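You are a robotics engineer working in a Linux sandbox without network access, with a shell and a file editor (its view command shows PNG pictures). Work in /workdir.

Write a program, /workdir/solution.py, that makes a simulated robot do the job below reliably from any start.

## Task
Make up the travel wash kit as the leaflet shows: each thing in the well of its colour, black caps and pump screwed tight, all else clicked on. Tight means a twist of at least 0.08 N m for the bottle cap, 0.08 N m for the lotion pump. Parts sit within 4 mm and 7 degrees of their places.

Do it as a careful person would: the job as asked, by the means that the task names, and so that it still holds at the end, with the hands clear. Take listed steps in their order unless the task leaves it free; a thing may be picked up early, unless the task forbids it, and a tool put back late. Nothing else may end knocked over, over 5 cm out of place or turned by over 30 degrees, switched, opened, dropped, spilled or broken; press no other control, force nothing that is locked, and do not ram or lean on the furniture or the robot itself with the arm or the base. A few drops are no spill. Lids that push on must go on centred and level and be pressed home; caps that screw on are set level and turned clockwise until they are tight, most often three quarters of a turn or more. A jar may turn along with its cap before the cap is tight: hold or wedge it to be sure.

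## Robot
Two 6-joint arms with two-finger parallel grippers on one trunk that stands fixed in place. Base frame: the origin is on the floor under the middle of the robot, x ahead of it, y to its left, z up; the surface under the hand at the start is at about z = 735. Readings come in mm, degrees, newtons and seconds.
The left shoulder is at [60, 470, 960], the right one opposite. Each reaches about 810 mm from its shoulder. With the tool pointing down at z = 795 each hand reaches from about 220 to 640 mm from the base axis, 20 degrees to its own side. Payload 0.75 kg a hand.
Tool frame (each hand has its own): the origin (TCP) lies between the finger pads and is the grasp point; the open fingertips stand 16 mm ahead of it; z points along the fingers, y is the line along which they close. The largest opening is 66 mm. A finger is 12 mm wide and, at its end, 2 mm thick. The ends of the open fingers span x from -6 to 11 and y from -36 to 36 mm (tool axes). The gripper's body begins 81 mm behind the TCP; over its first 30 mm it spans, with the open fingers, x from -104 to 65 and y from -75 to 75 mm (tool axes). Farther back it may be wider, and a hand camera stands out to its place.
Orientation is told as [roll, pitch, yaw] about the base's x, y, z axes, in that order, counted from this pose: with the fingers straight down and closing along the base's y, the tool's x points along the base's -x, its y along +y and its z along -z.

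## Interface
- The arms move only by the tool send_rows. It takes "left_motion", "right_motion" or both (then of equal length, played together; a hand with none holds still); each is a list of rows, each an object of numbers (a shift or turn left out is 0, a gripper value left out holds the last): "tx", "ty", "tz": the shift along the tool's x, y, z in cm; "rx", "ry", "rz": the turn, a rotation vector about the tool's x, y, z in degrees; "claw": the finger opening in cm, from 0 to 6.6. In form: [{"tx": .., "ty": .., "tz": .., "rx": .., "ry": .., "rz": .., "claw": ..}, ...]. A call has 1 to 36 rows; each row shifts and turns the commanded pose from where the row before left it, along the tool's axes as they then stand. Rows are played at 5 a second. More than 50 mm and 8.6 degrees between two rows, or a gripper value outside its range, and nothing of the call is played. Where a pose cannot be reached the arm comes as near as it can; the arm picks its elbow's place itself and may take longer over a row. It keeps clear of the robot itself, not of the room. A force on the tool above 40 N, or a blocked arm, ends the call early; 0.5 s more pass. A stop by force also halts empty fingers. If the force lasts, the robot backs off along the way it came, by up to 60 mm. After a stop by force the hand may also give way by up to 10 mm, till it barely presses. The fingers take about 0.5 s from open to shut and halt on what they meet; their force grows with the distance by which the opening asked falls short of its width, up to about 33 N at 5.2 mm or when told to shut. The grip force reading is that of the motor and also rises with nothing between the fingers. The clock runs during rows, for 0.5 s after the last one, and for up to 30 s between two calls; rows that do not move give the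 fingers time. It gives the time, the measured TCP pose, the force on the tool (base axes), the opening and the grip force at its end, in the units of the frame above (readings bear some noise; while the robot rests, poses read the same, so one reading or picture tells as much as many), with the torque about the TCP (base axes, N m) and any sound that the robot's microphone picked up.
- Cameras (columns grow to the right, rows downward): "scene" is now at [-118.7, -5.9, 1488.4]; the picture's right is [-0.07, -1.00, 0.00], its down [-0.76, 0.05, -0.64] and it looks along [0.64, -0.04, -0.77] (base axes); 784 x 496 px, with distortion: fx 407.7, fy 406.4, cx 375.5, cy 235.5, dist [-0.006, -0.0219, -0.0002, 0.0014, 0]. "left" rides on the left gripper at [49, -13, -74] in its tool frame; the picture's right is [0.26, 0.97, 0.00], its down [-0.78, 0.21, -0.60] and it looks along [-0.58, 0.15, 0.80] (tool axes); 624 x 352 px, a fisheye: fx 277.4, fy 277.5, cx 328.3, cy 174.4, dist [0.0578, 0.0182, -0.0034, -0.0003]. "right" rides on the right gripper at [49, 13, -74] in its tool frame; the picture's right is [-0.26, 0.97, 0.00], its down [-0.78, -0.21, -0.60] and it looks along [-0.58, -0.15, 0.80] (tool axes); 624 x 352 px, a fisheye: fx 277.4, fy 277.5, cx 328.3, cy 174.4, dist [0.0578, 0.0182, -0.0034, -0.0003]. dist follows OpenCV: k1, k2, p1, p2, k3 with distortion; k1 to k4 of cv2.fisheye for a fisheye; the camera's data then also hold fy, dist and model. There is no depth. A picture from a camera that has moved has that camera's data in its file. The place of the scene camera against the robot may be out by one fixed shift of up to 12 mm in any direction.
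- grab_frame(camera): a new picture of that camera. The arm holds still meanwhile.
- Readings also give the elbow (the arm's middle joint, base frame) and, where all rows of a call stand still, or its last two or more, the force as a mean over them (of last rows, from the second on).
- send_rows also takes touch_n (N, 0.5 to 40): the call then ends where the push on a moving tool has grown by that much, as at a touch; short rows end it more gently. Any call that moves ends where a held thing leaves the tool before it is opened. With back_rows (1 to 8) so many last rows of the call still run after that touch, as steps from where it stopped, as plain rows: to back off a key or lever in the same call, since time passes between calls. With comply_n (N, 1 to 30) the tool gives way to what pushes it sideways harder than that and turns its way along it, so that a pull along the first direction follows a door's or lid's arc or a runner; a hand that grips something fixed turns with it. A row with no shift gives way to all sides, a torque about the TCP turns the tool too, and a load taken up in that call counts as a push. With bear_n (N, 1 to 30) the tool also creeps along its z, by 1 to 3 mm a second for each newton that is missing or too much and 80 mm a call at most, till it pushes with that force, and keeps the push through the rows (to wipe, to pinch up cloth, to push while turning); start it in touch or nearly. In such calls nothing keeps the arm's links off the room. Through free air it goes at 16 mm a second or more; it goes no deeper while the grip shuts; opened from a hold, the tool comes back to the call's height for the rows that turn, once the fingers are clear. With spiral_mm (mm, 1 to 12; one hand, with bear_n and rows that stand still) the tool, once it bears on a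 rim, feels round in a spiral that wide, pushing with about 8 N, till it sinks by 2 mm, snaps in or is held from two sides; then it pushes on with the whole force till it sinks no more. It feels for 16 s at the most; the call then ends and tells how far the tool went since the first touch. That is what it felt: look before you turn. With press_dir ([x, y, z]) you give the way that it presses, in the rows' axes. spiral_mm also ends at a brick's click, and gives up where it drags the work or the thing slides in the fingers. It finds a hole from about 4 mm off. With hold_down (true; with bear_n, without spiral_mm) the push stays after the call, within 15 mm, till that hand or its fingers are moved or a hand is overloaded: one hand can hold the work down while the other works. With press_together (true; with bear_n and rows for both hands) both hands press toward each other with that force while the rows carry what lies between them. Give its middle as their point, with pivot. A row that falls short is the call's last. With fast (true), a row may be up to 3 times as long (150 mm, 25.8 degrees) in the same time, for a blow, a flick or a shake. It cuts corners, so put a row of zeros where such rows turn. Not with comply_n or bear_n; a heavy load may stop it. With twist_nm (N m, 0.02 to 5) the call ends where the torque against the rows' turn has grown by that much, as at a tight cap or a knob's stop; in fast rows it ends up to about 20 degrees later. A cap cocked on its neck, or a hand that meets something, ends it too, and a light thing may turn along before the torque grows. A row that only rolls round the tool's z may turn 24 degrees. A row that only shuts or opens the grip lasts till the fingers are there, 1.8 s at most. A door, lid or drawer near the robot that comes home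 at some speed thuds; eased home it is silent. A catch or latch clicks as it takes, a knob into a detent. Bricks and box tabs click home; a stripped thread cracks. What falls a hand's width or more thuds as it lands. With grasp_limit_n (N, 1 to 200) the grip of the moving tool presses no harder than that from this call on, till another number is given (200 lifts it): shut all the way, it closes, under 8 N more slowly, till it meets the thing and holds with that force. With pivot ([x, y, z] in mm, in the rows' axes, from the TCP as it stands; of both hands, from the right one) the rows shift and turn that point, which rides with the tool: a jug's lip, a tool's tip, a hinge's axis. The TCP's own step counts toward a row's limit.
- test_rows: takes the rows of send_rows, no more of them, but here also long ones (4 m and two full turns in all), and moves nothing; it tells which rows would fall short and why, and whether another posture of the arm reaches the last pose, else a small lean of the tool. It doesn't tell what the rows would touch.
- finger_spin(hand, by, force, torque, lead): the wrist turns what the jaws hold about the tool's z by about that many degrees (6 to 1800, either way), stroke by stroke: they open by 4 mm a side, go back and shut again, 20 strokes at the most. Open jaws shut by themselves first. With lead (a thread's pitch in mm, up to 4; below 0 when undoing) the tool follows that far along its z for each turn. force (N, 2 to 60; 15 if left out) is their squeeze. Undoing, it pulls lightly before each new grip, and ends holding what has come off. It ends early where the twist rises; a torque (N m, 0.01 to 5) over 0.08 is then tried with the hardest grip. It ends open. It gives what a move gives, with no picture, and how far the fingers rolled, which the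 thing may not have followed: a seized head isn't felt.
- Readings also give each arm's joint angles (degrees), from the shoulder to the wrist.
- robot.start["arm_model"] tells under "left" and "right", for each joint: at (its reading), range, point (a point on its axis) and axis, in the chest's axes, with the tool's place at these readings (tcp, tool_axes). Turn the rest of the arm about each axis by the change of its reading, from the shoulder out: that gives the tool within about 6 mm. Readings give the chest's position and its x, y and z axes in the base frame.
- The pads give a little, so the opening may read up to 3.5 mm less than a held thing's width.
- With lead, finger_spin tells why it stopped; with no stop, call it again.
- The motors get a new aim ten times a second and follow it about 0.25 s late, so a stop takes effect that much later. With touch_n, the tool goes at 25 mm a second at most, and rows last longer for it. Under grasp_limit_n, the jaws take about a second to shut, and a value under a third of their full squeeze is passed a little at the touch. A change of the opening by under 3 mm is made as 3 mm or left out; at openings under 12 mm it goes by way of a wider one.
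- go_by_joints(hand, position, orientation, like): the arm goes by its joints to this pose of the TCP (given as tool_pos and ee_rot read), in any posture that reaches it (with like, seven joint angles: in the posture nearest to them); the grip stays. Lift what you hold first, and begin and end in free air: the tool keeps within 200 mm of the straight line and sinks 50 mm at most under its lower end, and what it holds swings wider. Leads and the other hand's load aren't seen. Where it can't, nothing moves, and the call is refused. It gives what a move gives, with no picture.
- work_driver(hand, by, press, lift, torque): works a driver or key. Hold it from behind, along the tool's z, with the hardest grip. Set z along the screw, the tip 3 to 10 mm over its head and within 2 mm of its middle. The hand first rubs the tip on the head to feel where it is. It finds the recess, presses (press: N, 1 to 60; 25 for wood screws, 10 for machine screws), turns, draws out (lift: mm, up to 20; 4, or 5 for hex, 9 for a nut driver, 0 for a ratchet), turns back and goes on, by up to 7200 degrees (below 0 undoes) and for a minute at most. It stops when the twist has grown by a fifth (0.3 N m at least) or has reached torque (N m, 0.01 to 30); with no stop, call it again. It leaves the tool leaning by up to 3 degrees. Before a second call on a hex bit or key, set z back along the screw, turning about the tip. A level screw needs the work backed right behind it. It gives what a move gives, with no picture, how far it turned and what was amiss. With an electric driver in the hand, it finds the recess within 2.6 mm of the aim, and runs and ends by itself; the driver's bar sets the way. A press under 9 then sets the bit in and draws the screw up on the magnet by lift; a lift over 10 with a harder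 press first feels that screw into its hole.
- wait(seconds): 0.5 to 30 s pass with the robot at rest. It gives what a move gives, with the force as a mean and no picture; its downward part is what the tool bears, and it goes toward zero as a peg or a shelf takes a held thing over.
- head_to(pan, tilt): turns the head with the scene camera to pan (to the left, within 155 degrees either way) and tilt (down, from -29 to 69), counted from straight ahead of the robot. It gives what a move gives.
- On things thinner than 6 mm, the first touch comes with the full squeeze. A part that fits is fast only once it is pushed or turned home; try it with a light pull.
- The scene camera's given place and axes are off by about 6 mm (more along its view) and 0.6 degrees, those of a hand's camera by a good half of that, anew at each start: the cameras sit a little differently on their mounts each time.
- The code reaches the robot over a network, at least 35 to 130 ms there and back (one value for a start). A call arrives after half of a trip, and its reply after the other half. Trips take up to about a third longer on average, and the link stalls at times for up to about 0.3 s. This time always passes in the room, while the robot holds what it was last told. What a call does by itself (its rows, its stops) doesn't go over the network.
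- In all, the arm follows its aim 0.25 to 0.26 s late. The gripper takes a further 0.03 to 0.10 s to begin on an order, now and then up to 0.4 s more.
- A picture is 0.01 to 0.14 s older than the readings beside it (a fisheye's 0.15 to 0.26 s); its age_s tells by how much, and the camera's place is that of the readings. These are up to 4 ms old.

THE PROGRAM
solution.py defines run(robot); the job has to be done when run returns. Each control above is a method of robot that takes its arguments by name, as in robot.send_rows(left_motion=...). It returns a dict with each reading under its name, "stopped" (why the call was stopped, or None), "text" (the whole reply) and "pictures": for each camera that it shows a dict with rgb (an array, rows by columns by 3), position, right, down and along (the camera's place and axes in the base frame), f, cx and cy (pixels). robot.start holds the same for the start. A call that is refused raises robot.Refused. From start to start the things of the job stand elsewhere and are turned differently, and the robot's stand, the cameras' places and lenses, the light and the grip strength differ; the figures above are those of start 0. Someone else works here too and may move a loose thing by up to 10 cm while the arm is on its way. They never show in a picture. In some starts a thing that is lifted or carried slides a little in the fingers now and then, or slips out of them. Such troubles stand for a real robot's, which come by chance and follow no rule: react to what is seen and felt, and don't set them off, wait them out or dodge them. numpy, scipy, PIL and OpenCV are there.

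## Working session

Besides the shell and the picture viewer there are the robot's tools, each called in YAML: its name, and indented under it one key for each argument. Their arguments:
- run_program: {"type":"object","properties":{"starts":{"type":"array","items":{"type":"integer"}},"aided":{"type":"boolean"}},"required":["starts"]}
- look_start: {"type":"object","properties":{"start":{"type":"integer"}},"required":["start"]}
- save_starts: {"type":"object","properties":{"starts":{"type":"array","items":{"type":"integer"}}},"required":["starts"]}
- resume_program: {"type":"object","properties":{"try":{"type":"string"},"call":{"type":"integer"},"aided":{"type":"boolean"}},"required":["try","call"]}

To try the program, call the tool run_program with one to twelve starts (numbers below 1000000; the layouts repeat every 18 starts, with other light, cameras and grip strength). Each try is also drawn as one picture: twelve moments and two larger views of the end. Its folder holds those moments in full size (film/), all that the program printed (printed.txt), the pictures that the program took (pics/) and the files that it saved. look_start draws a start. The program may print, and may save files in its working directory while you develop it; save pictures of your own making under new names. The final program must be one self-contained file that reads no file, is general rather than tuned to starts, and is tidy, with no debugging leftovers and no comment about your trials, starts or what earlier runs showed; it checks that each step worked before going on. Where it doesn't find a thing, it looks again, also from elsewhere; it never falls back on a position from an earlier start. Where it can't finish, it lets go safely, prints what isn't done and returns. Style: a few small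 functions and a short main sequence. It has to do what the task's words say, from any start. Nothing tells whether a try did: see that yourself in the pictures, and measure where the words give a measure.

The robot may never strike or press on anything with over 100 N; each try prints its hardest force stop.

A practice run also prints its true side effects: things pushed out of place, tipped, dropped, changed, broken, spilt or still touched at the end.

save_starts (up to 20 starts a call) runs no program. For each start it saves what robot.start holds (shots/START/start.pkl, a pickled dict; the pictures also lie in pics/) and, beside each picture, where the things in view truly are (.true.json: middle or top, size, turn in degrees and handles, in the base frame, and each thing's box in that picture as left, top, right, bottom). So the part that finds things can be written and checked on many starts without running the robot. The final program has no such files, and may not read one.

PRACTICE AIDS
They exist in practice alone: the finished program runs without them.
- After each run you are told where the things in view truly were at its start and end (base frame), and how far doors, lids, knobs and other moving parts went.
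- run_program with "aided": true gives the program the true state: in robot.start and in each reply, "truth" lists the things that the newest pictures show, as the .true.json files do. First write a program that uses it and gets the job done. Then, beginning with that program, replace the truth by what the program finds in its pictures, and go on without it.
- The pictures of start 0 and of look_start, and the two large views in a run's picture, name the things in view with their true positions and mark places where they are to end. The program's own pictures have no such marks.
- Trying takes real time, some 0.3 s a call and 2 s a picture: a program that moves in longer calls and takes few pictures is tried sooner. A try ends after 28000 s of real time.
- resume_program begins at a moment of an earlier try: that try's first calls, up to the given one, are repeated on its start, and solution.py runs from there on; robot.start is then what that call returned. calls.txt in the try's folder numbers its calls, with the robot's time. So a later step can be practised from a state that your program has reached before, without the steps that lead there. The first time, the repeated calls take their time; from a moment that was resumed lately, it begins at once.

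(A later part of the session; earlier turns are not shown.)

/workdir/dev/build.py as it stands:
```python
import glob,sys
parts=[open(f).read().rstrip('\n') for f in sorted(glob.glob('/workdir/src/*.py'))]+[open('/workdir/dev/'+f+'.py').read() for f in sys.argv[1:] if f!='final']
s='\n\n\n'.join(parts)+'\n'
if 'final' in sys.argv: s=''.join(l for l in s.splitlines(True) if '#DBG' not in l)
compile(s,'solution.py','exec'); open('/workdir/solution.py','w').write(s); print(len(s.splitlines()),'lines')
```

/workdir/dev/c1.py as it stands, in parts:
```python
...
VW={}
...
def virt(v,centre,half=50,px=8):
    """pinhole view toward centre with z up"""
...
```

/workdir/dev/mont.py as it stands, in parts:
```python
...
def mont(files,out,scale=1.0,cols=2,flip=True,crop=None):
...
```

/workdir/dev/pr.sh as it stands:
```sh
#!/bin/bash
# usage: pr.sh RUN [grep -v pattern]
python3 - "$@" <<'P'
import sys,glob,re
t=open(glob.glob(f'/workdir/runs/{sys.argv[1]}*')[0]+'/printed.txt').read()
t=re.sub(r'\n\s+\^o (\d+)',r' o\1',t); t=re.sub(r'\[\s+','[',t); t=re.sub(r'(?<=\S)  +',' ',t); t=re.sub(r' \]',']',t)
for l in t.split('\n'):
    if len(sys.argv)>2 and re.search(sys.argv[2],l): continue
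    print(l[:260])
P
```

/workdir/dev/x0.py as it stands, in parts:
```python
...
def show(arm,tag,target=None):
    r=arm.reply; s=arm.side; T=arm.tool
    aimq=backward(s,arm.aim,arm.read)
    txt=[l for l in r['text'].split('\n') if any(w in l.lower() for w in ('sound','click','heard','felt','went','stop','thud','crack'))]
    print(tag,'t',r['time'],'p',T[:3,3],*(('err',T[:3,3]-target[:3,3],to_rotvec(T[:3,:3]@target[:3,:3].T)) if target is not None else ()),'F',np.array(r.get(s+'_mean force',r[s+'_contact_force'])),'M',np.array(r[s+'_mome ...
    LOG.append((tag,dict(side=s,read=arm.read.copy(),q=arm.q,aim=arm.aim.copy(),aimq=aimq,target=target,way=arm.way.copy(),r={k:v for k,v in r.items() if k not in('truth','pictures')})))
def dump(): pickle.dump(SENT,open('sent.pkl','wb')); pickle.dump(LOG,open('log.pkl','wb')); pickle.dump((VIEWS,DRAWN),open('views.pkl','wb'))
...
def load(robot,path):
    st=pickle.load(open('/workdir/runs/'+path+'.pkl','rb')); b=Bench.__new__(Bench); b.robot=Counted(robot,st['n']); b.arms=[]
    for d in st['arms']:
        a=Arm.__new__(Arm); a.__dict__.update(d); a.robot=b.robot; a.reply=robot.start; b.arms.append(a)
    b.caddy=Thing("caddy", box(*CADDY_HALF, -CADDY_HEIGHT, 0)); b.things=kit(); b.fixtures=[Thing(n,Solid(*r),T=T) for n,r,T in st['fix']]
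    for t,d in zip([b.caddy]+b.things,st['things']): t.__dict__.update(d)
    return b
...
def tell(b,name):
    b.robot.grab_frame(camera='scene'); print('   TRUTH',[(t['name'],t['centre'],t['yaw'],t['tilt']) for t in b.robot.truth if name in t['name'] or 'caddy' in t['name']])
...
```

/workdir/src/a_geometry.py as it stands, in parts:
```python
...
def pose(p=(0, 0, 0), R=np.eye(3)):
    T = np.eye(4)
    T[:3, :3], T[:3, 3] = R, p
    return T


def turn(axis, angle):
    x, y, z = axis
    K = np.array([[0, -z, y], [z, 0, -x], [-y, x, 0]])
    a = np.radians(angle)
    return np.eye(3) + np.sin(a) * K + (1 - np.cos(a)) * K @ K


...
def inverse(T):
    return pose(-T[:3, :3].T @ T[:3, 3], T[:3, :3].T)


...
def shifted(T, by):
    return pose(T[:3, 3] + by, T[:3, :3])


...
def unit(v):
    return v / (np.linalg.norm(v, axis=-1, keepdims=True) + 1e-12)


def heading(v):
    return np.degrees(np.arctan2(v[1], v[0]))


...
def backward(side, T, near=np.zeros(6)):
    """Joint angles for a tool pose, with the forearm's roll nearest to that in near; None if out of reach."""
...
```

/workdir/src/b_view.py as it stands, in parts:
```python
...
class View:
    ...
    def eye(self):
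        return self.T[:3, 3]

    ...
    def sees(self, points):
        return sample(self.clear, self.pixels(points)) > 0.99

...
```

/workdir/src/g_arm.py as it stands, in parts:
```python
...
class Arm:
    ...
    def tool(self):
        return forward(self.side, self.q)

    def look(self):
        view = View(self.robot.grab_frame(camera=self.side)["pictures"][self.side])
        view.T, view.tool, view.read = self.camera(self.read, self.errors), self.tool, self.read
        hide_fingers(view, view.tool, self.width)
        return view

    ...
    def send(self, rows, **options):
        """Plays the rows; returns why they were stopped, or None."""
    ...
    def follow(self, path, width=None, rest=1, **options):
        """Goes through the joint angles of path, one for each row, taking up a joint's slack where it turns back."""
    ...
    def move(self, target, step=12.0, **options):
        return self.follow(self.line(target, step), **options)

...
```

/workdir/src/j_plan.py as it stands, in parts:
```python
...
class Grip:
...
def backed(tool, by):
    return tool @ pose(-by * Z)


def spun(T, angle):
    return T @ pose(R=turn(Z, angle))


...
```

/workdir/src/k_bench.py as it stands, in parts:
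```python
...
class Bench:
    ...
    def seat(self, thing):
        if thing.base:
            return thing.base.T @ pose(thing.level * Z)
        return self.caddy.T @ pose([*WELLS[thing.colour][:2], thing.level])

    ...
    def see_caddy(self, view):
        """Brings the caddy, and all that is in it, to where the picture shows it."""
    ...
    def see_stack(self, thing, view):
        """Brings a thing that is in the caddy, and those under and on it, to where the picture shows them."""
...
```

resume_program:
  try: "016_start0"
  call: 302
  aided: true

```text
start 0: the program ran to its end; ended at 607 s after 47 calls; force stops 0; side effects: none; picture: runs/017_start0/film.png
truly, at the start (base frame, mm): wash kit caddy middle [459.0, -71.0, 751.0], turned -89.0 degrees; shampoo bottle middle [376.0, 338.0, 774.0], turned 157.0 degrees; conditioner bottle middle [396.0, 172.0, 774.0], turned -65.0 degrees; lotion bottle middle [341.0, -44.0, 774.0], turned -143.0 degrees; day cream pot middle [336.0, -131.0, 750.0], turned 9.0 degrees; night cream pot middle [274.0, -157.0, 750.0], turned 88.0 degrees; toothbrush handle middle [251.0, -304.0, 770.0], turned -58.0 degrees; lip balm middle [265.0, -1.0, 766.0], turned 93.0 degrees; bottle nozzle middle [348.0, 114.0, 743.0], turned -118.0 degrees; bottle cap middle [531.0, 309.0, 747.0], turned 20.0 degrees; bottle nozzle middle [411.0, 96.0, 743.0], turned 122.0 degrees; bottle cap middle [335.0, 167.0, 747.0], turned -128.0 degrees; pot lid middle [296.0, 273.0, 740.0], turned 49.0 degrees; pot lid middle [575.0, 207.0, 740.0], turned 82.0 degrees; lotion pump middle [298.0, -332.0, 750.0], turned -87.0 degrees; pump cover middle [404.0, -314.0, 747.0], turned -77.0 degrees
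truly, at the end (base frame, mm): wash kit caddy middle [455.0, -78.0, 751.0], turned -96.0 degrees; shampoo bottle middle [496.0, -17.0, 780.0], turned 83.0 degrees; conditioner bottle middle [489.0, -82.0, 780.0], turned -96.0 degrees; lotion bottle middle [481.0, -147.0, 780.0], turned -96.0 degrees; day cream pot middle [336.0, -131.0, 750.0], turned 9.0 degrees; night cream pot middle [274.0, -157.0, 750.0], turned 88.0 degrees; toothbrush handle middle [251.0, -304.0, 770.0], turned -58.0 degrees; lip balm middle [265.0, -1.0, 766.0], turned 93.0 degrees; bottle cap middle [496.0, -17.0, 820.0], turned -172.0 degrees; bottle nozzle middle [489.0, -82.0, 820.0], turned 94.0 degrees; bottle cap middle [335.0, 167.0, 747.0], turned -128.0 degrees; pot lid middle [296.0, 273.0, 740.0], turned 49.0 degrees; pot lid middle [575.0, 207.0, 740.0], turned 82.0 degrees; lotion pump middle [298.0, -332.0, 750.0], turned -87.0 degrees; pump cover middle [404.0, -314.0, 747.0], turned -77.0 degrees; toothbrush head middle [480.0, -323.0, 809.0], turned -90.0 degrees
-0.11] w 27.1 9.1 
  stroke 26 t 562.8 p [492.11  -5.96 834.87] err [-3.71 -2.14 -2.42] [ 0.08 -0.02 -0.05] F [ 10.04 -14.05  -0.68] M [0.29 0.08 0.19] w 26.2 5.9 
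  stroke -8 t 565.6 p [497.6   -0.41 836.02] err [ 0.93  2.53 -1.27] [ 0.12 -0.31  0.06] F [-10.47  13.42   3.3 ] M [-0.17 -0.17  0.1 ] w 19.6 7.5 
      TEXT 331 stopped in row 5 (left hand): the held thing left the tool; the commanded pose is now the measured one
  stroke -42 t 567.7 p [499.55   1.86 832.5 ] err [ 1.67  4.54 -4.79] [ 0.47 -0.3  12.67] F [ 2.7 -1.4  0.5] M [ 0.08  0.16 -0.03] w 0.0 22.4 stopped in row 5 (left hand): the held thing left the tool; the commanded pose is now the measured one
      #o 5 
   TRUTH wash kit cad [455.0, -78.0, 751.0] y-96.0 t0; shampoo bott [495.0, -18.0, 781.0] y84.0 t4; bottle cap [495.0, -21.0, 821.0] y-171.0 t4;
 shut 12 t 577.8 p [497.35  -9.53 851.84] err [ 1.75 -4.5  14.55] [-1.28 -1.39 -0.12] F [-1.73  2.37  2.71] M [0.17 0.22 0.07] w 0.0 1.8 
  stroke 26 t 580.6 p [496.83  -8.26 852.04] err [ 1.01 -4.44 14.75] [-1.22 -1.19  0.28] F [ 11.43 -16.12  -1.6 ] M [0.24 0.11 0.09] w 0.0 1.9 
  stroke -8 t 583.8 p [499.    -7.   852.11] err [ 2.33 -4.06 14.82] [-1.46 -1.18  0.21] F [-12.4   11.65   0.76] M [-0.09 -0.18  0.  ] w 0.0 1.7 
  stroke -42 t 586.3 p [501.46  -5.97 852.28] err [ 3.59 -3.29 14.99] [-1.33 -1.45 -0.  ] F [-3.36  2.24  2.64] M [ 0.25  0.1  -0.1 ] w 0.0 2.0 
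      #o 6 
   TRUTH wash kit cad [455.0, -78.0, 751.0] y-96.0 t0; shampoo bott [496.0, -17.0, 780.0] y83.0 t0; bottle cap [497.0, -17.0, 820.0] y-171.0 t0;
 shut 16 t 595.6 p [498.37  -8.33 852.04] err [ 2.77 -3.3  14.75] [-1.28 -1.39  0.08] F [-4.48  7.2   2.51] M [-0.13 -0.11 -0.12] w 0.0 25.9 
  stroke 26 t 598.4 p [497.17  -7.73 851.79] err [ 1.35 -3.91 14.5 ] [-1.46 -1.1  -0.15] F [ 11.27 -15.45  -1.01] M [0.24 0.09 0.06] w 0.0 26.0 
  stroke -8 t 601.5 p [499.19  -6.61 852.1 ] err [ 2.52 -3.68 14.81] [-1.33 -1.2   0.25] F [-12.77  11.79   0.93] M [-0.13 -0.21  0.04] w 0.0 26.2 
  stroke -42 t 604.1 p [501.36  -5.96 852.29] err [ 3.49 -3.28 15.  ] [-1.33 -1.36  0.45] F [-14.82  12.14   1.43] M [-0.16 -0.04  0.13] w 0.0 25.6 
      #o 7 
   TRUTH wash kit cad [455.0, -78.0, 751.0] y-96.0 t0; shampoo bott [496.0, -16.0, 780.0] y83.0 t0; bottle cap [496.0, -16.0, 820.0] y-172.0 t1;
   TRUTH [('wash kit caddy', [455.0, -78.0, 751.0], -96.0, 0), ('bottle cap', [496.0, -17.0, 820.0], -172.0, 0), ('bottle cap', [335.0, 167.0, 747.0], -128.0, 0)]
CHECKPOINT 349 end t 607.4 496.5
```

```bash
cd /workdir && dev/pr.sh 017 'travel|#o|caddy \[-?[0-9]\.' | head -24
```

```text
      see shampoo bottle [0.08 1.57 -0.06] [-0.66 0.05 0.19] 0.84 37 grow -0.32 o0
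      see bottle cap [0.38 -1.23 0.52] [2.3 -0.06 -0.] 0.88 79 grow -0.42 o1
 shut 5 t 507.1 p [493.52 -7.08 835.85] err [-2.09 -2.05 -1.44] [0. -0.05 -0.12] F [-8.8 13.38 1.68] M [-0.15 -0.2 -0.06] w 27.4 6.3 
  stroke 26 t 509.8 p [494.87 -4.32 835.51] err [-0.95 -0.5 -1.78] [-0.25 0.11 0.17] F [11.05 -13.92 -0.83] M [0.31 0.11 0.17] w 27.4 7.3 
  stroke -8 t 512.6 p [496.31 -2.91 834.91] err [-0.36 0.02 -2.38] [-0.07 -0. 0.08] F [-12.17 12.32 1.6] M [-0.08 -0.23 0.18] w 27.4 5.5 
  stroke -42 t 515.2 p [498.03 -1.98 834.64] err [0.16 0.7 -2.65] [0.23 0.09 0.07] F [-8.59 7.19 1.59] M [0.25 0.19 0.] w 27.6 5.7 
   TRUTH wash kit cad [459.0, -71.0, 751.0] y-89.0 t0; shampoo bott [492.0, -4.0, 780.0] y88.0 t0; bottle cap [492.0, -5.0, 820.0] y-159.0 t0;
 shut 5 t 524.5 p [492.71 -6.79 835.05] err [-2.89 -1.76 -2.24] [0.04 0.25 -0.47] F [-9.56 14.33 1.55] M [0.02 0. -0.01] w 27.1 6.4 
  stroke 26 t 527.2 p [495. -3.93 834.18] err [-0.82 -0.11 -3.11] [0.04 0.31 0.06] F [11.92 -14.71 -1.93] M [0.25 0.09 0.12] w 27.1 5.6 
  stroke -8 t 530.0 p [496.1 -2.44 834.2] err [-0.57 0.5 -3.09] [0.14 0.03 0.12] F [-12.31 12.66 0.76] M [-0.07 -0.23 0.08] w 26.8 4.4 
  stroke -42 t 532.6 p [498.02 -2.19 834.46] err [0.15 0.49 -2.83] [0.41 -0.08 0.36] F [-15.65 13.55 0.72] M [-0.11 -0.29 0.2] w 27.1 4.4 
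   TRUTH wash kit cad [460.0, -71.0, 751.0] y-89.0 t0; shampoo bott [492.0, -5.0, 780.0] y88.0 t1; bottle cap [492.0, -5.0, 820.0] y-167.0 t1;
 shut 8 t 542.1 p [492.68 -6.8 834.44] err [-2.92 -1.77 -2.85] [0.09 -0.04 -0.47] F [-3. 4.61 4.03] M [0.03 0.03 0.09] w 27.3 9.4 
  stroke 26 t 545.4 p [494.77 -3.73 833.81] err [-1.04 0.09 -3.48] [-0.08 0.03 -0.23] F [12.07 -14.39 -1.89] M [0.28 0.1 0.14] w 27.1 6.2 
  stroke -8 t 548.2 p [495.91 -2.31 834.01] err [-0.76 0.62 -3.28] [0.03 -0.16 -0.13] F [-11.7 12.61 1.1] M [-0.04 -0.26 0.11] w 26.8 6.1 
  stroke -42 t 550.8 p [497.95 -1.65 834.27] err [0.07 1.03 -3.02] [0.22 -0.17 0.41] F [-15.21 13.55 0.24] M [-0.08 -0.29 0.24] w 27.0 5.8 
   TRUTH wash kit cad [460.0, -71.0, 751.0] y-89.0 t0; shampoo bott [492.0, -5.0, 780.0] y88.0 t1; bottle cap [492.0, -5.0, 820.0] y-167.0 t1;
 shut 8 t 560.0 p [491.09 -6.8 834.83] err [-4.52 -1.77 -2.46] [-0.05 0.25 -0.22] F [-7.66 11.59 0.6] M [-0.29 -0.05 -0.11] w 27.1 9.1 
  stroke 26 t 562.8 p [492.11 -5.96 834.87] err [-3.71 -2.14 -2.42] [0.08 -0.02 -0.05] F [10.04 -14.05 -0.68] M [0.29 0.08 0.19] w 26.2 5.9 
  stroke -8 t 565.6 p [497.6 -0.41 836.02] err [0.93 2.53 -1.27] [0.12 -0.31 0.06] F [-10.47 13.42 3.3] M [-0.17 -0.17 0.1] w 19.6 7.5 
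      TEXT 331 stopped in row 5 (left hand): the held thing left the tool; the commanded pose is now the measured one
  stroke -42 t 567.7 p [499.55 1.86 832.5] err [1.67 4.54 -4.79] [0.47 -0.3 12.67] F [2.7 -1.4 0.5] M [0.08 0.16 -0.03] w 0.0 22.4 stopped in row 5 (left hand): the held thing left the tool; the commanded pose is now the measured one
   TRUTH wash kit cad [455.0, -78.0, 751.0] y-96.0 t0; shampoo bott [495.0, -18.0, 781.0] y84.0 t4; bottle cap [495.0, -21.0, 821.0] y-171.0 t4;
 shut 12 t 577.8 p [497.35 -9.53 851.84] err [1.75 -4.5 14.55] [-1.28 -1.39 -0.12] F [-1.73 2.37 2.71] M [0.17 0.22 0.07] w 0.0 1.8 
```

```bash
cd /workdir && cat > dev/x6.py <<'E'
def run(robot):
    b=load(robot,'016_start0/ck302')
    try:
        th=b.things[6]; a=b.arms[0]; th.done=True
        T=b.seat(th); T=pose(T[:3,3]+[0,.5,0],turn(Z,-53)); th.T=T
        v=a.look(); b.see_caddy(v); b.see_stack(th,v); T=pose(th.T[:3,3],turn(Z,-53))
        hand=Grip(a,28).hand(th)
        hi,lo=60,-42; now=lo
        def at(s,dz=0): return shifted(spun(T,s)@hand,dz*Z)
        def arc(s0,s1,dz=0,st=7):
            path=[a.q]
            for sh in np.linspace(0,1,int(abs(s1-s0)/st)+2)[1:]: path.append(backward(a.side,at(s0+sh*(s1-s0),dz),path[-1]))
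            return path[1:]
        def where(): return heading((inverse(T)@a.tool@inverse(hand))[:3,0])
        def y(): return [(t['name'][:4],t['centre'][:2],t['yaw']) for t in b.robot.truth if t['centre'][2]>750 and any(n in t['name'] for n in('cap','shampoo','caddy'))]
        a.drift*=0; a.move(at(lo),width=40); a.follow(arc(lo,hi)); a.follow(arc(hi,hi-5)); now=hi-5
        a.send([{'claw':0.},{},{},{},{}],grasp_limit_n=200); show(a,f' shut',at(now))
        a.push=-8*Z; a.follow(arc(now,now-6)); now-=6; show(a,f' pushed',at(now)); print(y())
        for k in range(4):
            r=a.follow(arc(now,lo,st=4),twist_nm=0.1,rest=2); now=where(); show(a,f'  stroke {now:.0f}',at(now)); print(y())
            if r:
                a.aim=a.aim
                a.send([{},{},{}]); show(a,'  rest',at(now))
            if now<5: break
        for k in range(12):
            now-=3; a.follow(arc(now+3,now),rest=3); show(a,f'  step {where():.0f}',at(now)); print(y())
        a.push*=0
        a.send([{'claw':4.3},{}]); a.move(backed(a.tool,40)); tell(b,'cap')
    finally: dump()
E
python3 dev/build.py x0 x6
```

```text
1235 lines
```

resume_program:
  try: "016_start0"
  call: 302
  aided: true

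```text
start 0: the program ran to its end; ended at 532 s after 23 calls; force stops 0; side effects: none; picture: runs/018_start0/film.png
truly, at the start (base frame, mm): wash kit caddy middle [459.0, -71.0, 751.0], turned -89.0 degrees; shampoo bottle middle [376.0, 338.0, 774.0], turned 157.0 degrees; conditioner bottle middle [396.0, 172.0, 774.0], turned -65.0 degrees; lotion bottle middle [341.0, -44.0, 774.0], turned -143.0 degrees; day cream pot middle [336.0, -131.0, 750.0], turned 9.0 degrees; night cream pot middle [274.0, -157.0, 750.0], turned 88.0 degrees; toothbrush handle middle [251.0, -304.0, 770.0], turned -58.0 degrees; lip balm middle [265.0, -1.0, 766.0], turned 93.0 degrees; bottle nozzle middle [348.0, 114.0, 743.0], turned -118.0 degrees; bottle cap middle [531.0, 309.0, 747.0], turned 20.0 degrees; bottle nozzle middle [411.0, 96.0, 743.0], turned 122.0 degrees; bottle cap middle [335.0, 167.0, 747.0], turned -128.0 degrees; pot lid middle [296.0, 273.0, 740.0], turned 49.0 degrees; pot lid middle [575.0, 207.0, 740.0], turned 82.0 degrees; lotion pump middle [298.0, -332.0, 750.0], turned -87.0 degrees; pump cover middle [404.0, -314.0, 747.0], turned -77.0 degrees
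truly, at the end (base frame, mm): wash kit caddy middle [451.0, -62.0, 751.0], turned -99.0 degrees; shampoo bottle middle [495.0, -2.0, 780.0], turned 81.0 degrees; conditioner bottle middle [485.0, -67.0, 780.0], turned -99.0 degrees; lotion bottle middle [474.0, -133.0, 780.0], turned -97.0 degrees; day cream pot middle [336.0, -131.0, 750.0], turned 9.0 degrees; night cream pot middle [274.0, -157.0, 750.0], turned 88.0 degrees; toothbrush handle middle [251.0, -304.0, 770.0], turned -58.0 degrees; lip balm middle [265.0, -1.0, 766.0], turned 93.0 degrees; bottle cap middle [495.0, -2.0, 820.0], turned -173.0 degrees; bottle nozzle middle [485.0, -67.0, 820.0], turned 92.0 degrees; bottle cap middle [335.0, 167.0, 747.0], turned -128.0 degrees; pot lid middle [296.0, 273.0, 740.0], turned 49.0 degrees; pot lid middle [575.0, 207.0, 740.0], turned 82.0 degrees; lotion pump middle [298.0, -332.0, 750.0], turned -87.0 degrees; pump cover middle [404.0, -314.0, 747.0], turned -77.0 degrees; toothbrush head middle [480.0, -323.0, 809.0], turned -90.0 degrees
.13] F [-12.26  10.74  10.  ] M [-0.02 -0.21  0.6 ] w 26.2 33.0 
[('wash', [457.0, -68.0], -90.0), ('sham', [492.0, -3.0], 86.0), ('bott', [492.0, -3.0], -169.0)]
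  step -16 t 518.2 p [497.51   0.31 829.13] err [ 0.55  3.28 -8.12] [-0.22  0.92  1.99] F [-10.06   9.38   9.18] M [-0.07 -0.29  0.65] w 26.2 33.0 
[('wash', [456.0, -67.0], -92.0), ('sham', [493.0, -3.0], 84.0), ('bott', [493.0, -3.0], -171.0)]
  step -19 t 519.5 p [498.67   0.4  829.39] err [ 1.6   3.34 -7.85] [0.29 0.98 1.73] F [-6.66  6.28  8.34] M [0.22 0.12 0.44] w 26.2 32.6 
[('wash', [454.0, -66.0], -95.0), ('sham', [494.0, -3.0], 81.0), ('bott', [494.0, -3.0], -173.0)]
  step -22 t 520.9 p [499.26   0.85 829.4 ] err [ 2.09  3.77 -7.84] [0.18 1.   2.07] F [-10.59   9.25   8.22] M [-0.09 -0.35  0.63] w 26.4 32.5 
[('wash', [452.0, -64.0], -97.0), ('sham', [494.0, -2.0], 79.0), ('bott', [494.0, -2.0], -175.0)]
  step -25 t 522.3 p [499.83   0.87 829.19] err [ 2.55  3.76 -8.06] [0.21 0.97 1.86] F [-6.42  6.13  8.52] M [0.23 0.13 0.45] w 26.6 32.9 
[('wash', [451.0, -62.0], -99.0), ('sham', [494.0, -2.0], 77.0), ('bott', [495.0, -2.0], -177.0)]
  step -28 t 523.6 p [499.97   0.46 828.98] err [ 2.58  3.33 -8.27] [0.25 0.85 1.69] F [-11.07  10.51   8.46] M [-0.09 -0.31  0.56] w 26.7 33.4 
[('wash', [451.0, -62.0], -99.0), ('sham', [494.0, -2.0], 77.0), ('bott', [494.0, -2.0], -177.0)]
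  step -31 t 525.0 p [500.19   0.92 828.85] err [ 2.7   3.78 -8.39] [0.46 0.87 1.57] F [-11.52  10.36   7.69] M [-0.13 -0.33  0.56] w 26.8 32.6 
[('wash', [451.0, -62.0], -99.0), ('sham', [494.0, -2.0], 77.0), ('bott', [494.0, -2.0], -177.0)]
  step -34 t 526.4 p [500.43   1.11 828.66] err [ 2.82  3.97 -8.59] [0.28 0.75 1.79] F [-11.52  10.16   7.14] M [-0.09 -0.36  0.5 ] w 26.8 33.1 
[('wash', [451.0, -62.0], -99.0), ('sham', [494.0, -2.0], 77.0), ('bott', [494.0, -2.0], -177.0)]
  step -38 t 527.7 p [500.41   1.53 828.64] err [ 2.7   4.39 -8.61] [0.53 0.29 0.89] F [-7.92  8.72  7.16] M [-0.09 -0.31  0.33] w 26.7 33.3 
[('wash', [451.0, -62.0], -99.0), ('sham', [494.0, -2.0], 78.0), ('bott', [494.0, -2.0], -177.0)]
  step -41 t 529.1 p [500.69   1.56 828.44] err [ 2.87  4.42 -8.81] [0.61 0.2  1.  ] F [-11.65  12.06   7.05] M [-0.07 -0.43  0.38] w 26.6 32.9 
[('wash', [451.0, -62.0], -99.0), ('sham', [494.0, -2.0], 78.0), ('bott', [494.0, -3.0], -177.0)]
   TRUTH [('wash kit caddy', [451.0, -62.0, 751.0], -99.0, 0), ('bottle cap', [495.0, -2.0, 820.0], -173.0, 0), ('bottle cap', [335.0, 167.0, 747.0], -128.0, 0)]
```

```bash
cd /workdir && dev/pr.sh 018 'travel|#o|caddy \[-?[0-9]\.' | head -28
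```

```text
      see shampoo bottle [0.18 1.29 -0.06] [-0.55 -0.1 0.28] 0.82 36 grow -0.31 o0
      see bottle cap [0.43 -1.02 0.44] [1.85 0.25 0.] 0.83 75 grow -0.44 o1
 shut t 505.9 p [492.58 -6.51 832.04] err [-2.98 -1.48 -5.2] [0.24 0.52 -0.34] F [14.37 -21.51 -0.29] M [0.21 0.04 0.09] w 26.8 33.0 
 pushed t 506.8 p [492.42 -5.02 831.51] err [-3.15 -0.21 -5.74] [0.32 0.11 -0.19] F [9.7 -15.3 10.7] M [0. -0.03 0.07] w 26.8 33.2 
[('wash', [459.0, -71.0], -89.0), ('sham', [492.0, -4.0], 90.0), ('bott', [492.0, -5.0], -123.0)]
      TEXT 309 stopped in row 17 (left hand): the torque grew by the amount asked; the commanded pose is now the measured one
  stroke -6 t 511.1 p [495.67 -2.3 829.28] err [-0.89 0.87 -7.97] [-0.01 0.92 0.] F [8.9 -7.3 4.9] M [0.21 0.42 -0.09] w 26.2 32.9 stopped in row 17 (left hand): the torque grew by the amount asked; the commanded pose is now the measured one
[('wash', [459.0, -71.0], -89.0), ('sham', [492.0, -5.0], 90.0), ('bott', [492.0, -5.0], -164.0)]
  rest t 512.3 p [495.85 -2.31 829.4] err [-0.71 0.86 -7.85] [0.01 0.73 0.19] F [9.08 -8.87 4.35] M [0.19 0.41 -0.03] w 26.2 33.7 
  step -8 t 513.9 p [495.35 -1.75 829.35] err [-1.31 1.36 -7.9] [0.29 0.55 0.82] F [-0.19 -0.92 0.29] M [-0.36 -0.3 0.18] w 26.2 32.9 
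[('wash', [459.0, -71.0], -89.0), ('sham', [492.0, -4.0], 88.0), ('bott', [491.0, -5.0], -166.0)]
  step -10 t 515.2 p [495.21 0.37 829.46] err [-1.55 3.43 -7.78] [0.36 0.72 1.24] F [-6.97 6.01 -0.01] M [-0.21 -0.26 0.36] w 26.2 33.3 
[('wash', [457.0, -68.0], -90.0), ('sham', [491.0, -3.0], 86.0), ('bott', [491.0, -3.0], -169.0)]
  step -12 t 516.8 p [496.77 0.09 829.29] err [-0.09 3.11 -7.95] [-0.03 1.18 2.13] F [-12.26 10.74 10.] M [-0.02 -0.21 0.6] w 26.2 33.0 
[('wash', [457.0, -68.0], -90.0), ('sham', [492.0, -3.0], 86.0), ('bott', [492.0, -3.0], -169.0)]
  step -16 t 518.2 p [497.51 0.31 829.13] err [0.55 3.28 -8.12] [-0.22 0.92 1.99] F [-10.06 9.38 9.18] M [-0.07 -0.29 0.65] w 26.2 33.0 
[('wash', [456.0, -67.0], -92.0), ('sham', [493.0, -3.0], 84.0), ('bott', [493.0, -3.0], -171.0)]
  step -19 t 519.5 p [498.67 0.4 829.39] err [1.6 3.34 -7.85] [0.29 0.98 1.73] F [-6.66 6.28 8.34] M [0.22 0.12 0.44] w 26.2 32.6 
[('wash', [454.0, -66.0], -95.0), ('sham', [494.0, -3.0], 81.0), ('bott', [494.0, -3.0], -173.0)]
  step -22 t 520.9 p [499.26 0.85 829.4] err [2.09 3.77 -7.84] [0.18 1. 2.07] F [-10.59 9.25 8.22] M [-0.09 -0.35 0.63] w 26.4 32.5 
[('wash', [452.0, -64.0], -97.0), ('sham', [494.0, -2.0], 79.0), ('bott', [494.0, -2.0], -175.0)]
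  step -25 t 522.3 p [499.83 0.87 829.19] err [2.55 3.76 -8.06] [0.21 0.97 1.86] F [-6.42 6.13 8.52] M [0.23 0.13 0.45] w 26.6 32.9 
[('wash', [451.0, -62.0], -99.0), ('sham', [494.0, -2.0], 77.0), ('bott', [495.0, -2.0], -177.0)]
  step -28 t 523.6 p [499.97 0.46 828.98] err [2.58 3.33 -8.27] [0.25 0.85 1.69] F [-11.07 10.51 8.46] M [-0.09 -0.31 0.56] w 26.7 33.4 
[('wash', [451.0, -62.0], -99.0), ('sham', [494.0, -2.0], 77.0), ('bott', [494.0, -2.0], -177.0)]
  step -31 t 525.0 p [500.19 0.92 828.85] err [2.7 3.78 -8.39] [0.46 0.87 1.57] F [-11.52 10.36 7.69] M [-0.13 -0.33 0.56] w 26.8 32.6 
[('wash', [451.0, -62.0], -99.0), ('sham', [494.0, -2.0], 77.0), ('bott', [494.0, -2.0], -177.0)]
  step -34 t 526.4 p [500.43 1.11 828.66] err [2.82 3.97 -8.59] [0.28 0.75 1.79] F [-11.52 10.16 7.14] M [-0.09 -0.36 0.5] w 26.8 33.1 
```

```bash
cd /workdir
cat dev/c1.py dev/c2.py; sed -n 1,71p dev/c3.py | cut -c1-220 | head -50; python3 - <<'E'
import json
d=json.load(open('/workdir/shots/0/pics/000_scene.true.json')); print(d.keys())
import glob
for s in range(18):
    d=json.load(open(f'/workdir/shots/{s}/pics/000_scene.true.json')); k=[v for v in d.values() if isinstance(v,list)][0]
    print(s,[(t['name'],t['centre'],t.get('size'),t['yaw'],t['tilt']) for t in k if 'lotion pump' in t['name'] or 'head' in t['name'] or 'brush c' in t['name']])
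E
```

```text
exec(open('dev/b2.py').read().split("if __name__")[0])
CAL=pickle.load(open('tmp/cal2.pkl','rb'))
LOG=pickle.load(open('runs/005_start0/log.pkl','rb'))
TR=LOG[0][1]['truth']
VW={}
for i,(k,d) in enumerate(LOG):
    if k=='pic' and LOG[i-1][0]=='move' and d['tag'] not in ('caddy','finger','scene','hand'):
        side=list(d['pictures'])[0]; r=LOG[i-1][1]['r']; v=View(d['pictures'][side]); v.raw=np.array(d['pictures'][side]['rgb'])
        tool,mount=model(side,r,v.T,CAL['005_start0',side]); v.T=tool@mount; v.tool=tool; v.side=side
        hide_fingers(v,tool,r[side+'_grip_width'])
        VW.setdefault(d['tag'],[]).append(v)
def virt(v,centre,half=50,px=8):
    """pinhole view toward centre with z up"""
    d=unit(centre-v.eye); rt=unit(np.cross(d,Z)); dn=np.cross(d,rt)
    a=np.arange(-half*px,half*px)/px
    P=centre+a[None,:,None]*rt+a[:,None,None]*dn
    uv=v.pixels(P).astype(np.float32)
    im=cv2.remap(v.raw,uv,None,cv2.INTER_CUBIC)
    def proj(Q):
        L=Q-v.eye; s=np.linalg.norm(centre-v.eye)/(L@d); return (np.stack([L@rt*s,L@dn*s],-1)+half)*px
    return im[...,::-1].copy(),proj
if __name__=='__main__':
    print({k:len(v) for k,v in VW.items()})
    for t in TR: print(t)
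exec(open('dev/c1.py').read().split("if __name__=='__main__':\n    print({")[0])
names=sys.argv[1].split(','); half=int(sys.argv[2]); px=float(sys.argv[3])
C={}
for t in TR: C.setdefault(t['name'],[]).append(np.array(t['centre']))
C['head']=[np.array([480,-323,800.])]; C['tube']=[np.array([400,-245,746.])]
ims=[]
for n in names:
    for k,v in enumerate(VW[n][:3]):
        im,proj=virt(v,C[n][0],half,px); im=np.clip((im/255.)**.7*255,0,255).astype(np.uint8); ims.append(im)
        print(n,v.eye-C[n][0])
mont(ims,'tmp/m.png',1,3,False)
exec(open('dev/c1.py').read().split("if __name__=='__main__':\n    print({")[0])
def bottle(p):
    h,c,top,rt,rb,neck,H,bore=p
    return Solid((0,h-rb,max(c-rb,.3)),(.29*rb,h-.29*rb,c-.29*rb),(rb,h,c),(top-rt,h,c),(top-.29*rt,h-.29*rt,c-.29*rt),(top,h-rt,max(c-rt,.3)),(top,neck),(H-.7,neck),(H,neck-.7),bore=(bore,60))
def cyl(p): return Solid((0,p[0]),(p[1],p[0]))
def pot(p):
    r,h,neck,H,bore=p
    return Solid((0,r-1),(1,r),(h-.7,r),(h,r-.7),(h,neck),(H-.7,neck),(H,neck-.7),bore=(bore,5))
def nozzle(p):
    r0,r1,h0,r,h1,s0,s1,H=p
    return Solid((0,r0),(h0,r1),(h0,r),(h1,r),(h1,s0),(H,s1))
def pump(p):
    t,L,r,h,r2,h2,r3,H=p
    return Solid((-L,t/2),(-L+1,t),(0,t),(0,r),(h,r),(h,r2),(h2,r2),(h2,r3),(H,r3))
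def balm(p):
    r,h,r2,H=p
    return Solid((0,r),(h,r),(h,r2),(H-1,r2),(H,r2-1))
def up(n,k=0):
    t=[t for t in TR if t['name']==n][k]; return pose([*t['centre'][:2],735],turn(Z,t['yaw']))
U=(3,3,.5,.3,.3,0); UB=(3,3,.5,.3,.3,5); LY=(3,3,5,8,8,0)
JOBS={'shampoo bottle':(bottle,[17,4,66,3,2,10.3,78,7.4],up('shampoo bottle'),UB),
'conditioner bottle':(bottle,[17,4,66,3,2,10.3,78,7.4],up('conditioner bottle'),UB),
'lotion bottle':(bottle,[17,4,66,3,2,12,78,7.4],up('lotion bottle'),UB),
'bottle cap':(cyl,[14,25],up('bottle cap'),U),'pot lid':(cyl,[19.5,11],up('pot lid',1),U),'pump cover':(cyl,[15.5,24],up('pump cover'),U),
'day cream pot':(pot,[19,23,16.5,31,13.5],up('day cream pot'),U),'night cream pot':(pot,[19,23,16.5,31,13.5],up('night cream pot'),U),
'toothbrush handle':(pot,[10,62,8,71,3.5],up('toothbrush handle'),U),'lip balm':(balm,[10,15,10,62],up('lip balm'),U),
'bottle nozzle':(nozzle,[6,7,8,9.5,12,3.5,2,17],up('bottle nozzle',1),U),
'lotion pump':(pump,[2,42,15.5,17,12,21,7.3,37],pose([298,-335,750.5],turn(Z,-93)@turn(Y,90)),LY),
'tube':(cyl,[11,65],pose([432,-235,746],turn(Z,195)@turn(Y,90)),(8,8,8,10,10,0))}
FIX={bottle:[0],cyl:[0],pot:[0],nozzle:[3],pump:[2],balm:[0]}
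def show(views,S,T,half,px):
    ims=[]
    for v in views:
        im,proj=virt(v,apply(T,[0,0,(S.low+S.high)/2]),half,px); im=np.clip((im/255.)**.7*255,0,255).astype(np.uint8)
        for u in proj(placed(T,S.outline(apply(inverse(T),v.eye)))[:,0]): cv2.circle(im,(round(u[0]*16),round(u[1]*16)),12,(255,0,0),-1,cv2.LINE_AA,4)
        ims.append(im)
    return ims
def measure(name):
    mk,p0,T0,sp=JOBS[name]; p0=np.array(p0,float); p=p0.copy()
    views=[v for vs in VW.values() for v in vs if v.sees(apply(T0,[[0,0,12.]]))[0] and np.linalg.norm(v.eye-T0[:3,3])<(240 if name!='tube' else 200)]
    views=sorted(views,key=lambda v:np.linalg.norm(v.eye-T0[:3,3]))[:7]
    S=mk(p)
    sp=(4,4,4)+sp[3:]
    Ts=[fit([v],S.outline,T0,sp,(12,10,8,6,4,3,2)) for v in views]
    keep=[i for i,t in enumerate(Ts) if t[1]>.45 and t[2]>40]; views=[views[i] for i in keep]; Ts=[Ts[i][0] for i in keep]
    for reach in (4,3,2,2,2):
        S=mk(p); rows=[];rr=[]
        F=[fit([v],S.outline,T,(2,2,2,.1,.1,1) if sp[3]<1 else (2,2,2,1,1,0),(reach,2)) for v,T in zip(views,Ts)]; Ts=[f[0] for f in F]
        for k,(v,Tv) in enumerate(zip(views,Ts)):
            eye=apply(inverse(Tv),v.eye); E=S.outline(eye); uv,nn,_,ok=find_edges(v,placed(Tv,E),reach)
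dict_keys(['time_s', 'things'])
0 [('lotion pump', [298.0, -332.0, 750.0], [31.0, 31.0, 80.0], -87.0, 90)]
1 [('lotion pump', [509.0, -219.0, 750.0], [31.0, 31.0, 80.0], -143.0, 90)]
2 [('lotion pump', [315.0, -296.0, 750.0], [31.0, 31.0, 80.0], -132.0, 90)]
3 [('lotion pump', [480.0, -247.0, 750.0], [31.0, 31.0, 80.0], 106.0, 90)]
4 [('lotion pump', [477.0, -186.0, 750.0], [31.0, 31.0, 80.0], 135.0, 90)]
5 [('lotion pump', [662.0, -260.0, 750.0], [31.0, 31.0, 80.0], 126.0, 90)]
6 [('lotion pump', [444.0, -171.0, 750.0], [31.0, 31.0, 80.0], 121.0, 90)]
7 [('lotion pump', [506.0, -168.0, 750.0], [31.0, 31.0, 80.0], 10.0, 90)]
8 [('lotion pump', [482.0, -363.0, 750.0], [31.0, 31.0, 80.0], 67.0, 90)]
9 [('lotion pump', [299.0, -194.0, 750.0], [31.0, 31.0, 80.0], 100.0, 90)]
10 [('lotion pump', [437.0, -154.0, 750.0], [31.0, 31.0, 80.0], 120.0, 90)]
11 [('lotion pump', [292.0, -140.0, 750.0], [31.0, 31.0, 80.0], 92.0, 90)]
12 [('lotion pump', [390.0, -209.0, 750.0], [31.0, 31.0, 80.0], 161.0, 90)]
13 [('lotion pump', [358.0, -347.0, 750.0], [31.0, 31.0, 80.0], -66.0, 90)]
14 [('lotion pump', [545.0, -344.0, 750.0], [31.0, 31.0, 80.0], -94.0, 90)]
15 [('lotion pump', [423.0, -277.0, 750.0], [31.0, 31.0, 80.0], 122.0, 90)]
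16 [('lotion pump', [462.0, -180.0, 750.0], [31.0, 31.0, 80.0], 160.0, 90)]
17 [('lotion pump', [379.0, 11.0, 750.0], [31.0, 31.0, 80.0], 69.0, 90)]
```

```bash
cd /workdir && cat > dev/c4.py <<'E'
exec(open('dev/c1.py').read().split("if __name__=='__main__':\n    print({")[0])
allv=[v for vs in VW.values() for v in vs]
def near(c,n): return sorted([v for v in allv if v.sees(np.array([c]))[0]],key=lambda v:np.linalg.norm(v.eye-c))[:n]
if __name__=='__main__':
  ims=[]
  for c,h in (([484,-323,790.],60),([404,-245,746.],45),([300,-332,750.],45)):
    c=np.array(c)
    for v in near(c,4):
        im,proj=virt(v,c,h,230/h); ims.append(np.clip((im/255.)**.7*255,0,255).astype(np.uint8)); print(v.eye-c)
  mont(ims,'tmp/m.png',1,4,False)
E
python3 dev/c4.py; python3 - <<'E'
import json
d=json.load(open('/workdir/shots/0/pics/000_scene.true.json'))
print([(t['name'],t['size']) for t in d['things']])
import glob
for f in glob.glob('/workdir/shots/*/pics/*.true.json'):
    for t in json.load(open(f))['things']:
        if 'head' in t['name'] or 'brush c' in t['name'] or 'stand' in t['name']: print(f[15:-10],{k:v for k,v in t.items() if k!='box'})
E
```

```text
[-129.5     4.93   59.52]
[-36.   -75.08 128.42]
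[-132.11    4.91   94.46]
[-23.82 -19.24 169.93]
[-49.5  -73.07 103.52]
[-86.97 -36.86 112.75]
[-93.54  17.24 113.2 ]
[-54.47 -12.09 140.61]
[-50.74 -71.43 145.4 ]
[-83.93 -51.41 145.81]
[-91.4   22.31 149.18]
[-54.01  -9.52 179.27]
[('wash kit caddy', [230.0, 130.0, 32.0]), ('shampoo bottle', [34.0, 34.0, 78.0]), ('conditioner bottle', [34.0, 34.0, 78.0]), ('lotion bottle', [34.0, 34.0, 78.0]), ('day cream pot', [38.0, 38.0, 31.0]), ('night cream pot', [38.0, 38.0, 31.0]), ('toothbrush handle', [20.0, 20.0, 71.0]), ('lip balm', [20.0, 20.0, 62.0]), ('bottle nozzle', [19.0, 19.0, 17.0]), ('bottle cap', [28.0, 28.0, 25.0]), ('bottle nozzle', [19.0, 19.0, 17.0]), ('bottle cap', [28.0, 28.0, 25.0]), ('pot lid', [39.0, 39.0, 11.0]), ('pot lid', [39.0, 39.0, 11.0]), ('lotion pump', [31.0, 31.0, 80.0]), ('pump cover', [31.0, 31.0, 24.0])]
```

View /workdir/tmp/m.png

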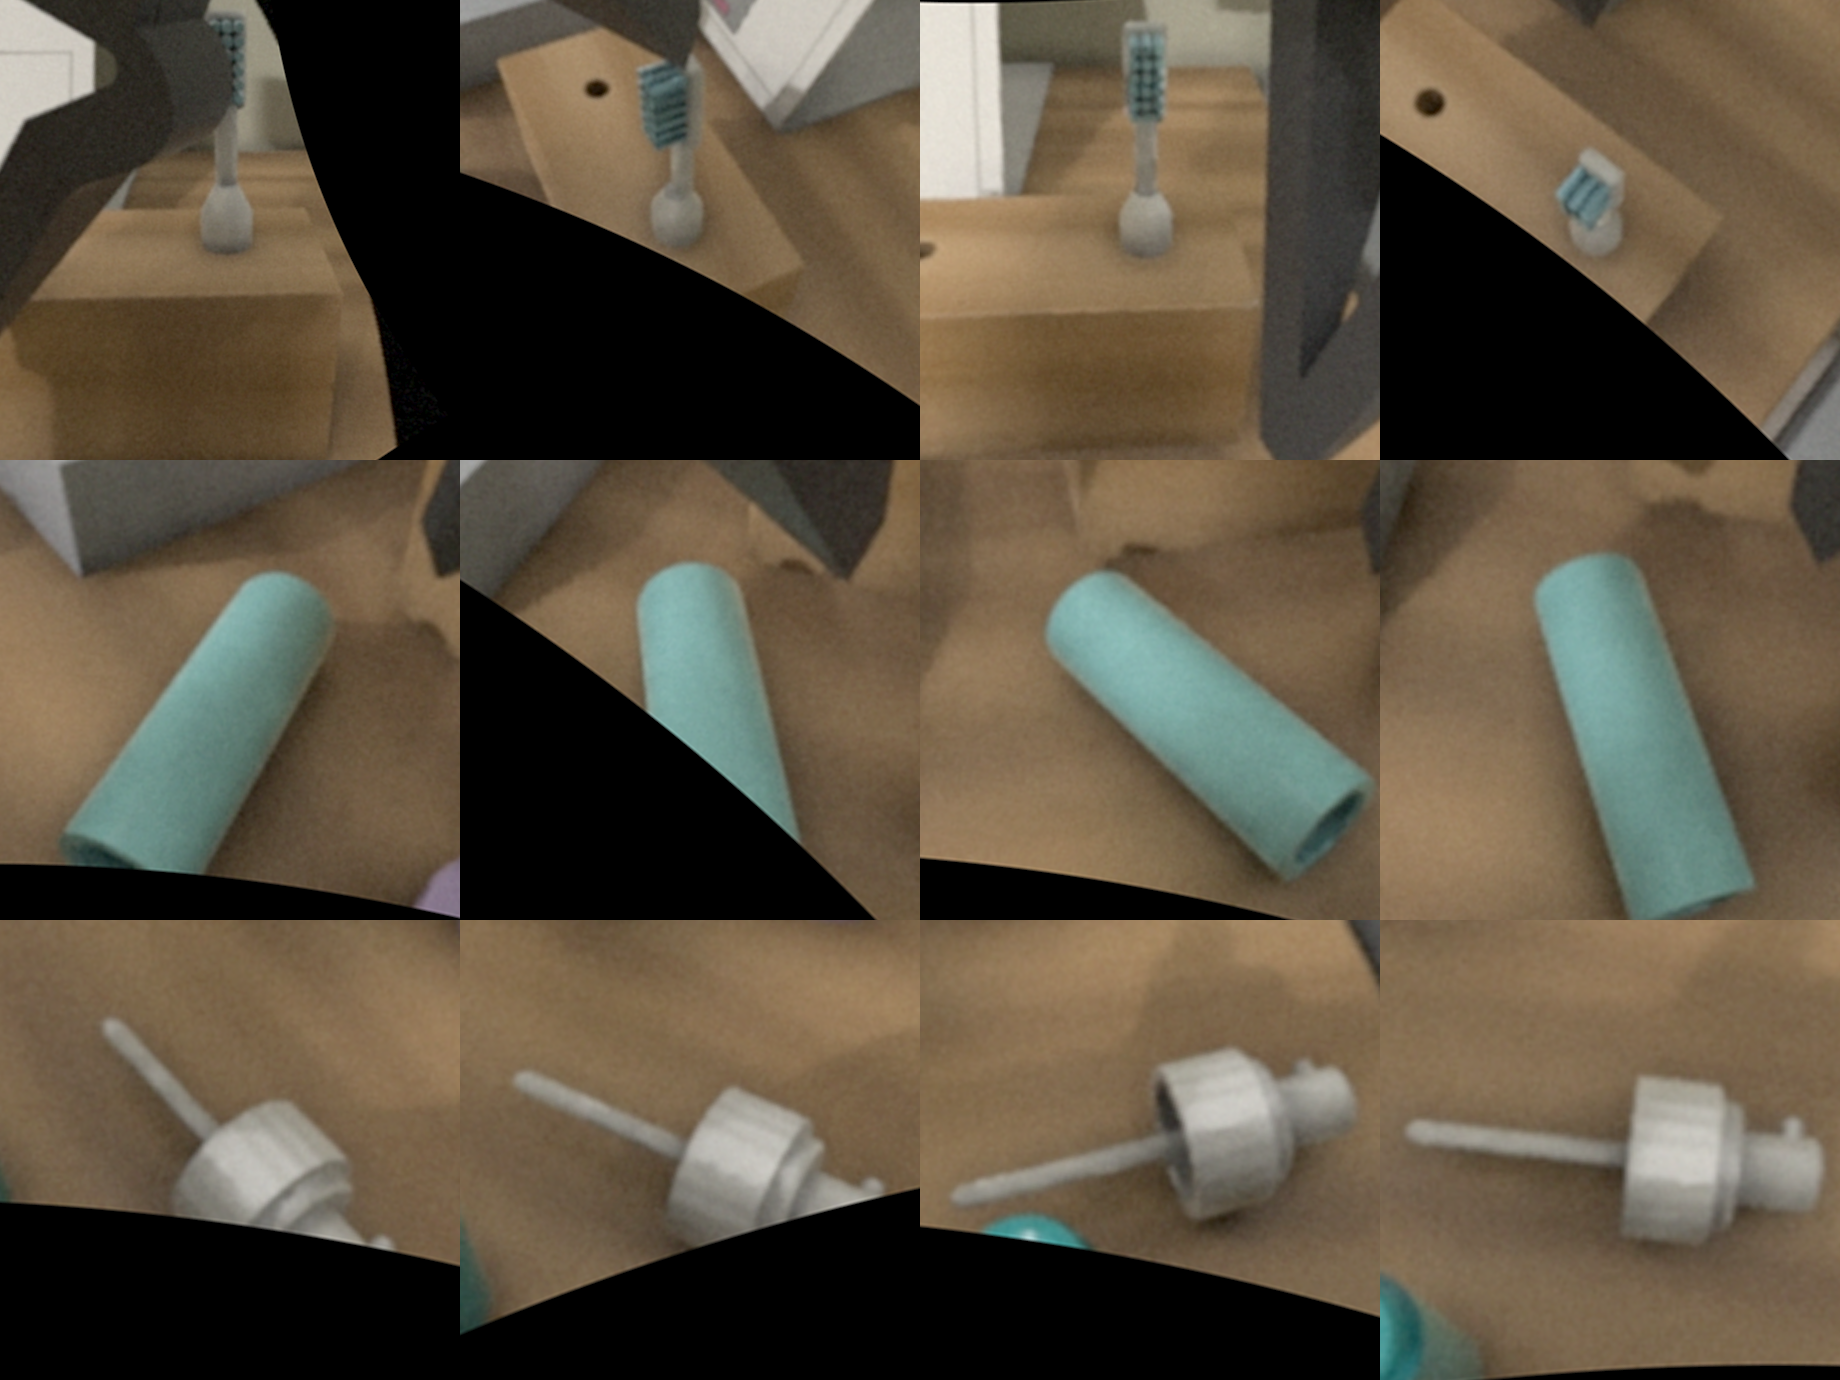

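```bash
cd /workdir && cat > dev/c5.py <<'E'
exec(open('dev/c4.py').read().split("if __name__=='__main__':\n  ims")[0])
c=np.array([484,-323,790.]); V=near(c,4); h=60; px=230/h
def ray(k,u,v):
    w=V[k]; d=unit(c-w.eye); rt=unit(np.cross(d,Z)); dn=np.cross(d,rt); P=c+(u%460/px-h)*rt+(v/px-h)*dn; return w.eye,unit(P-w.eye)
def tri(*obs):
    A=0;b=0
    for o in obs:
        e,d=ray(*o); M=np.eye(3)-np.outer(d,d); A=A+M; b=b+M@e
    p=np.linalg.solve(A,b); return p,[round(np.linalg.norm(np.cross(p-ray(*o)[0],ray(*o)[1])),1) for o in obs]
print('bulb',tri((0,226,222),(1,677,217),(2,1146,226),(3,1595,229)))
print('plate top',tri((2,1145,22),(3,1602,165)))
print('left hole',tri((1,596,88),(2,924,251),(3,1429,102)))
print('back right corner',tri((0,305,209),(1,803,265),(2,1228,192),(3,1722,217)))
def onz(k,u,v,z): e,d=ray(k,u,v); return e+d*(z-e[2])/d[2]
def onx(k,u,v,x): e,d=ray(k,u,v); return e+d*(x-e[0])/d[0]
z=tri((1,596,88),(2,924,251),(3,1429,102))[0][2]
print('front right',onz(0,341,294,z),onz(2,1257,302,z),'front left',onz(1,497,60,z),'back left',onz(1,615,22,z))
x=tri((0,226,222),(1,677,217),(2,1146,226),(3,1595,229))[0][0]
for n,u,v in (('top l',1123,22),('top r',1167,22),('plate bottom',1146,122),('neck l',1135,160),('neck r',1157,160),('junction',1146,193),('bulb l',1119,226),('bulb r',1173,226)): print(n,onx(2,u,v,x))
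print('bristle tips top',tri((1,646,68),(3,1572,205)))
E
python3 dev/c5.py; ls runs/005_start0/pics | wc -l; python3 - <<'E'
import cv2,numpy as np,glob
ims=[]
for s in range(18):
    im=cv2.imread(f'/workdir/shots/{s}/pics/000_scene.png')[130:370,300:620]; im=cv2.resize(im,None,fx=1,fy=1); cv2.putText(im,str(s),(4,16),0,.6,(0,255,255),2); ims.append(im)
cv2.imwrite('/workdir/tmp/m.png',np.vstack([np.hstack(ims[k:k+6]) for k in (0,6,12)]))
E
```

```text
bulb (array([ 481.17, -321.14,  793.85]), [np.float64(0.8), np.float64(0.9), np.float64(0.9), np.float64(0.8)])
plate top (array([ 484.77, -321.21,  843.79]), [np.float64(0.8), np.float64(0.8)])
left hole (array([ 480.49, -263.46,  788.83]), [np.float64(1.0), np.float64(2.1), np.float64(1.1)])
back right corner (array([ 505.35, -345.13,  787.78]), [np.float64(1.5), np.float64(1.3), np.float64(1.4), np.float64(1.5)])
front right [ 453.17 -345.37  788.83] [ 456.6  -346.32  788.83] front left [ 456.31 -236.05  788.83] back left [ 497.84 -234.82  788.83]
top l [ 481.17 -317.33  844.77]
top r [ 481.17 -326.4   844.67]
plate bottom [ 481.17 -321.99  822.19]
neck l [ 481.17 -319.35  812.43]
neck r [ 481.17 -324.55  812.32]
junction [ 481.17 -321.91  803.18]
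bulb l [ 481.17 -315.03  793.48]
bulb r [ 481.17 -328.75  793.12]
bristle tips top (array([ 475.69, -321.48,  846.38]), [np.float64(0.3), np.float64(0.3)])
178
```

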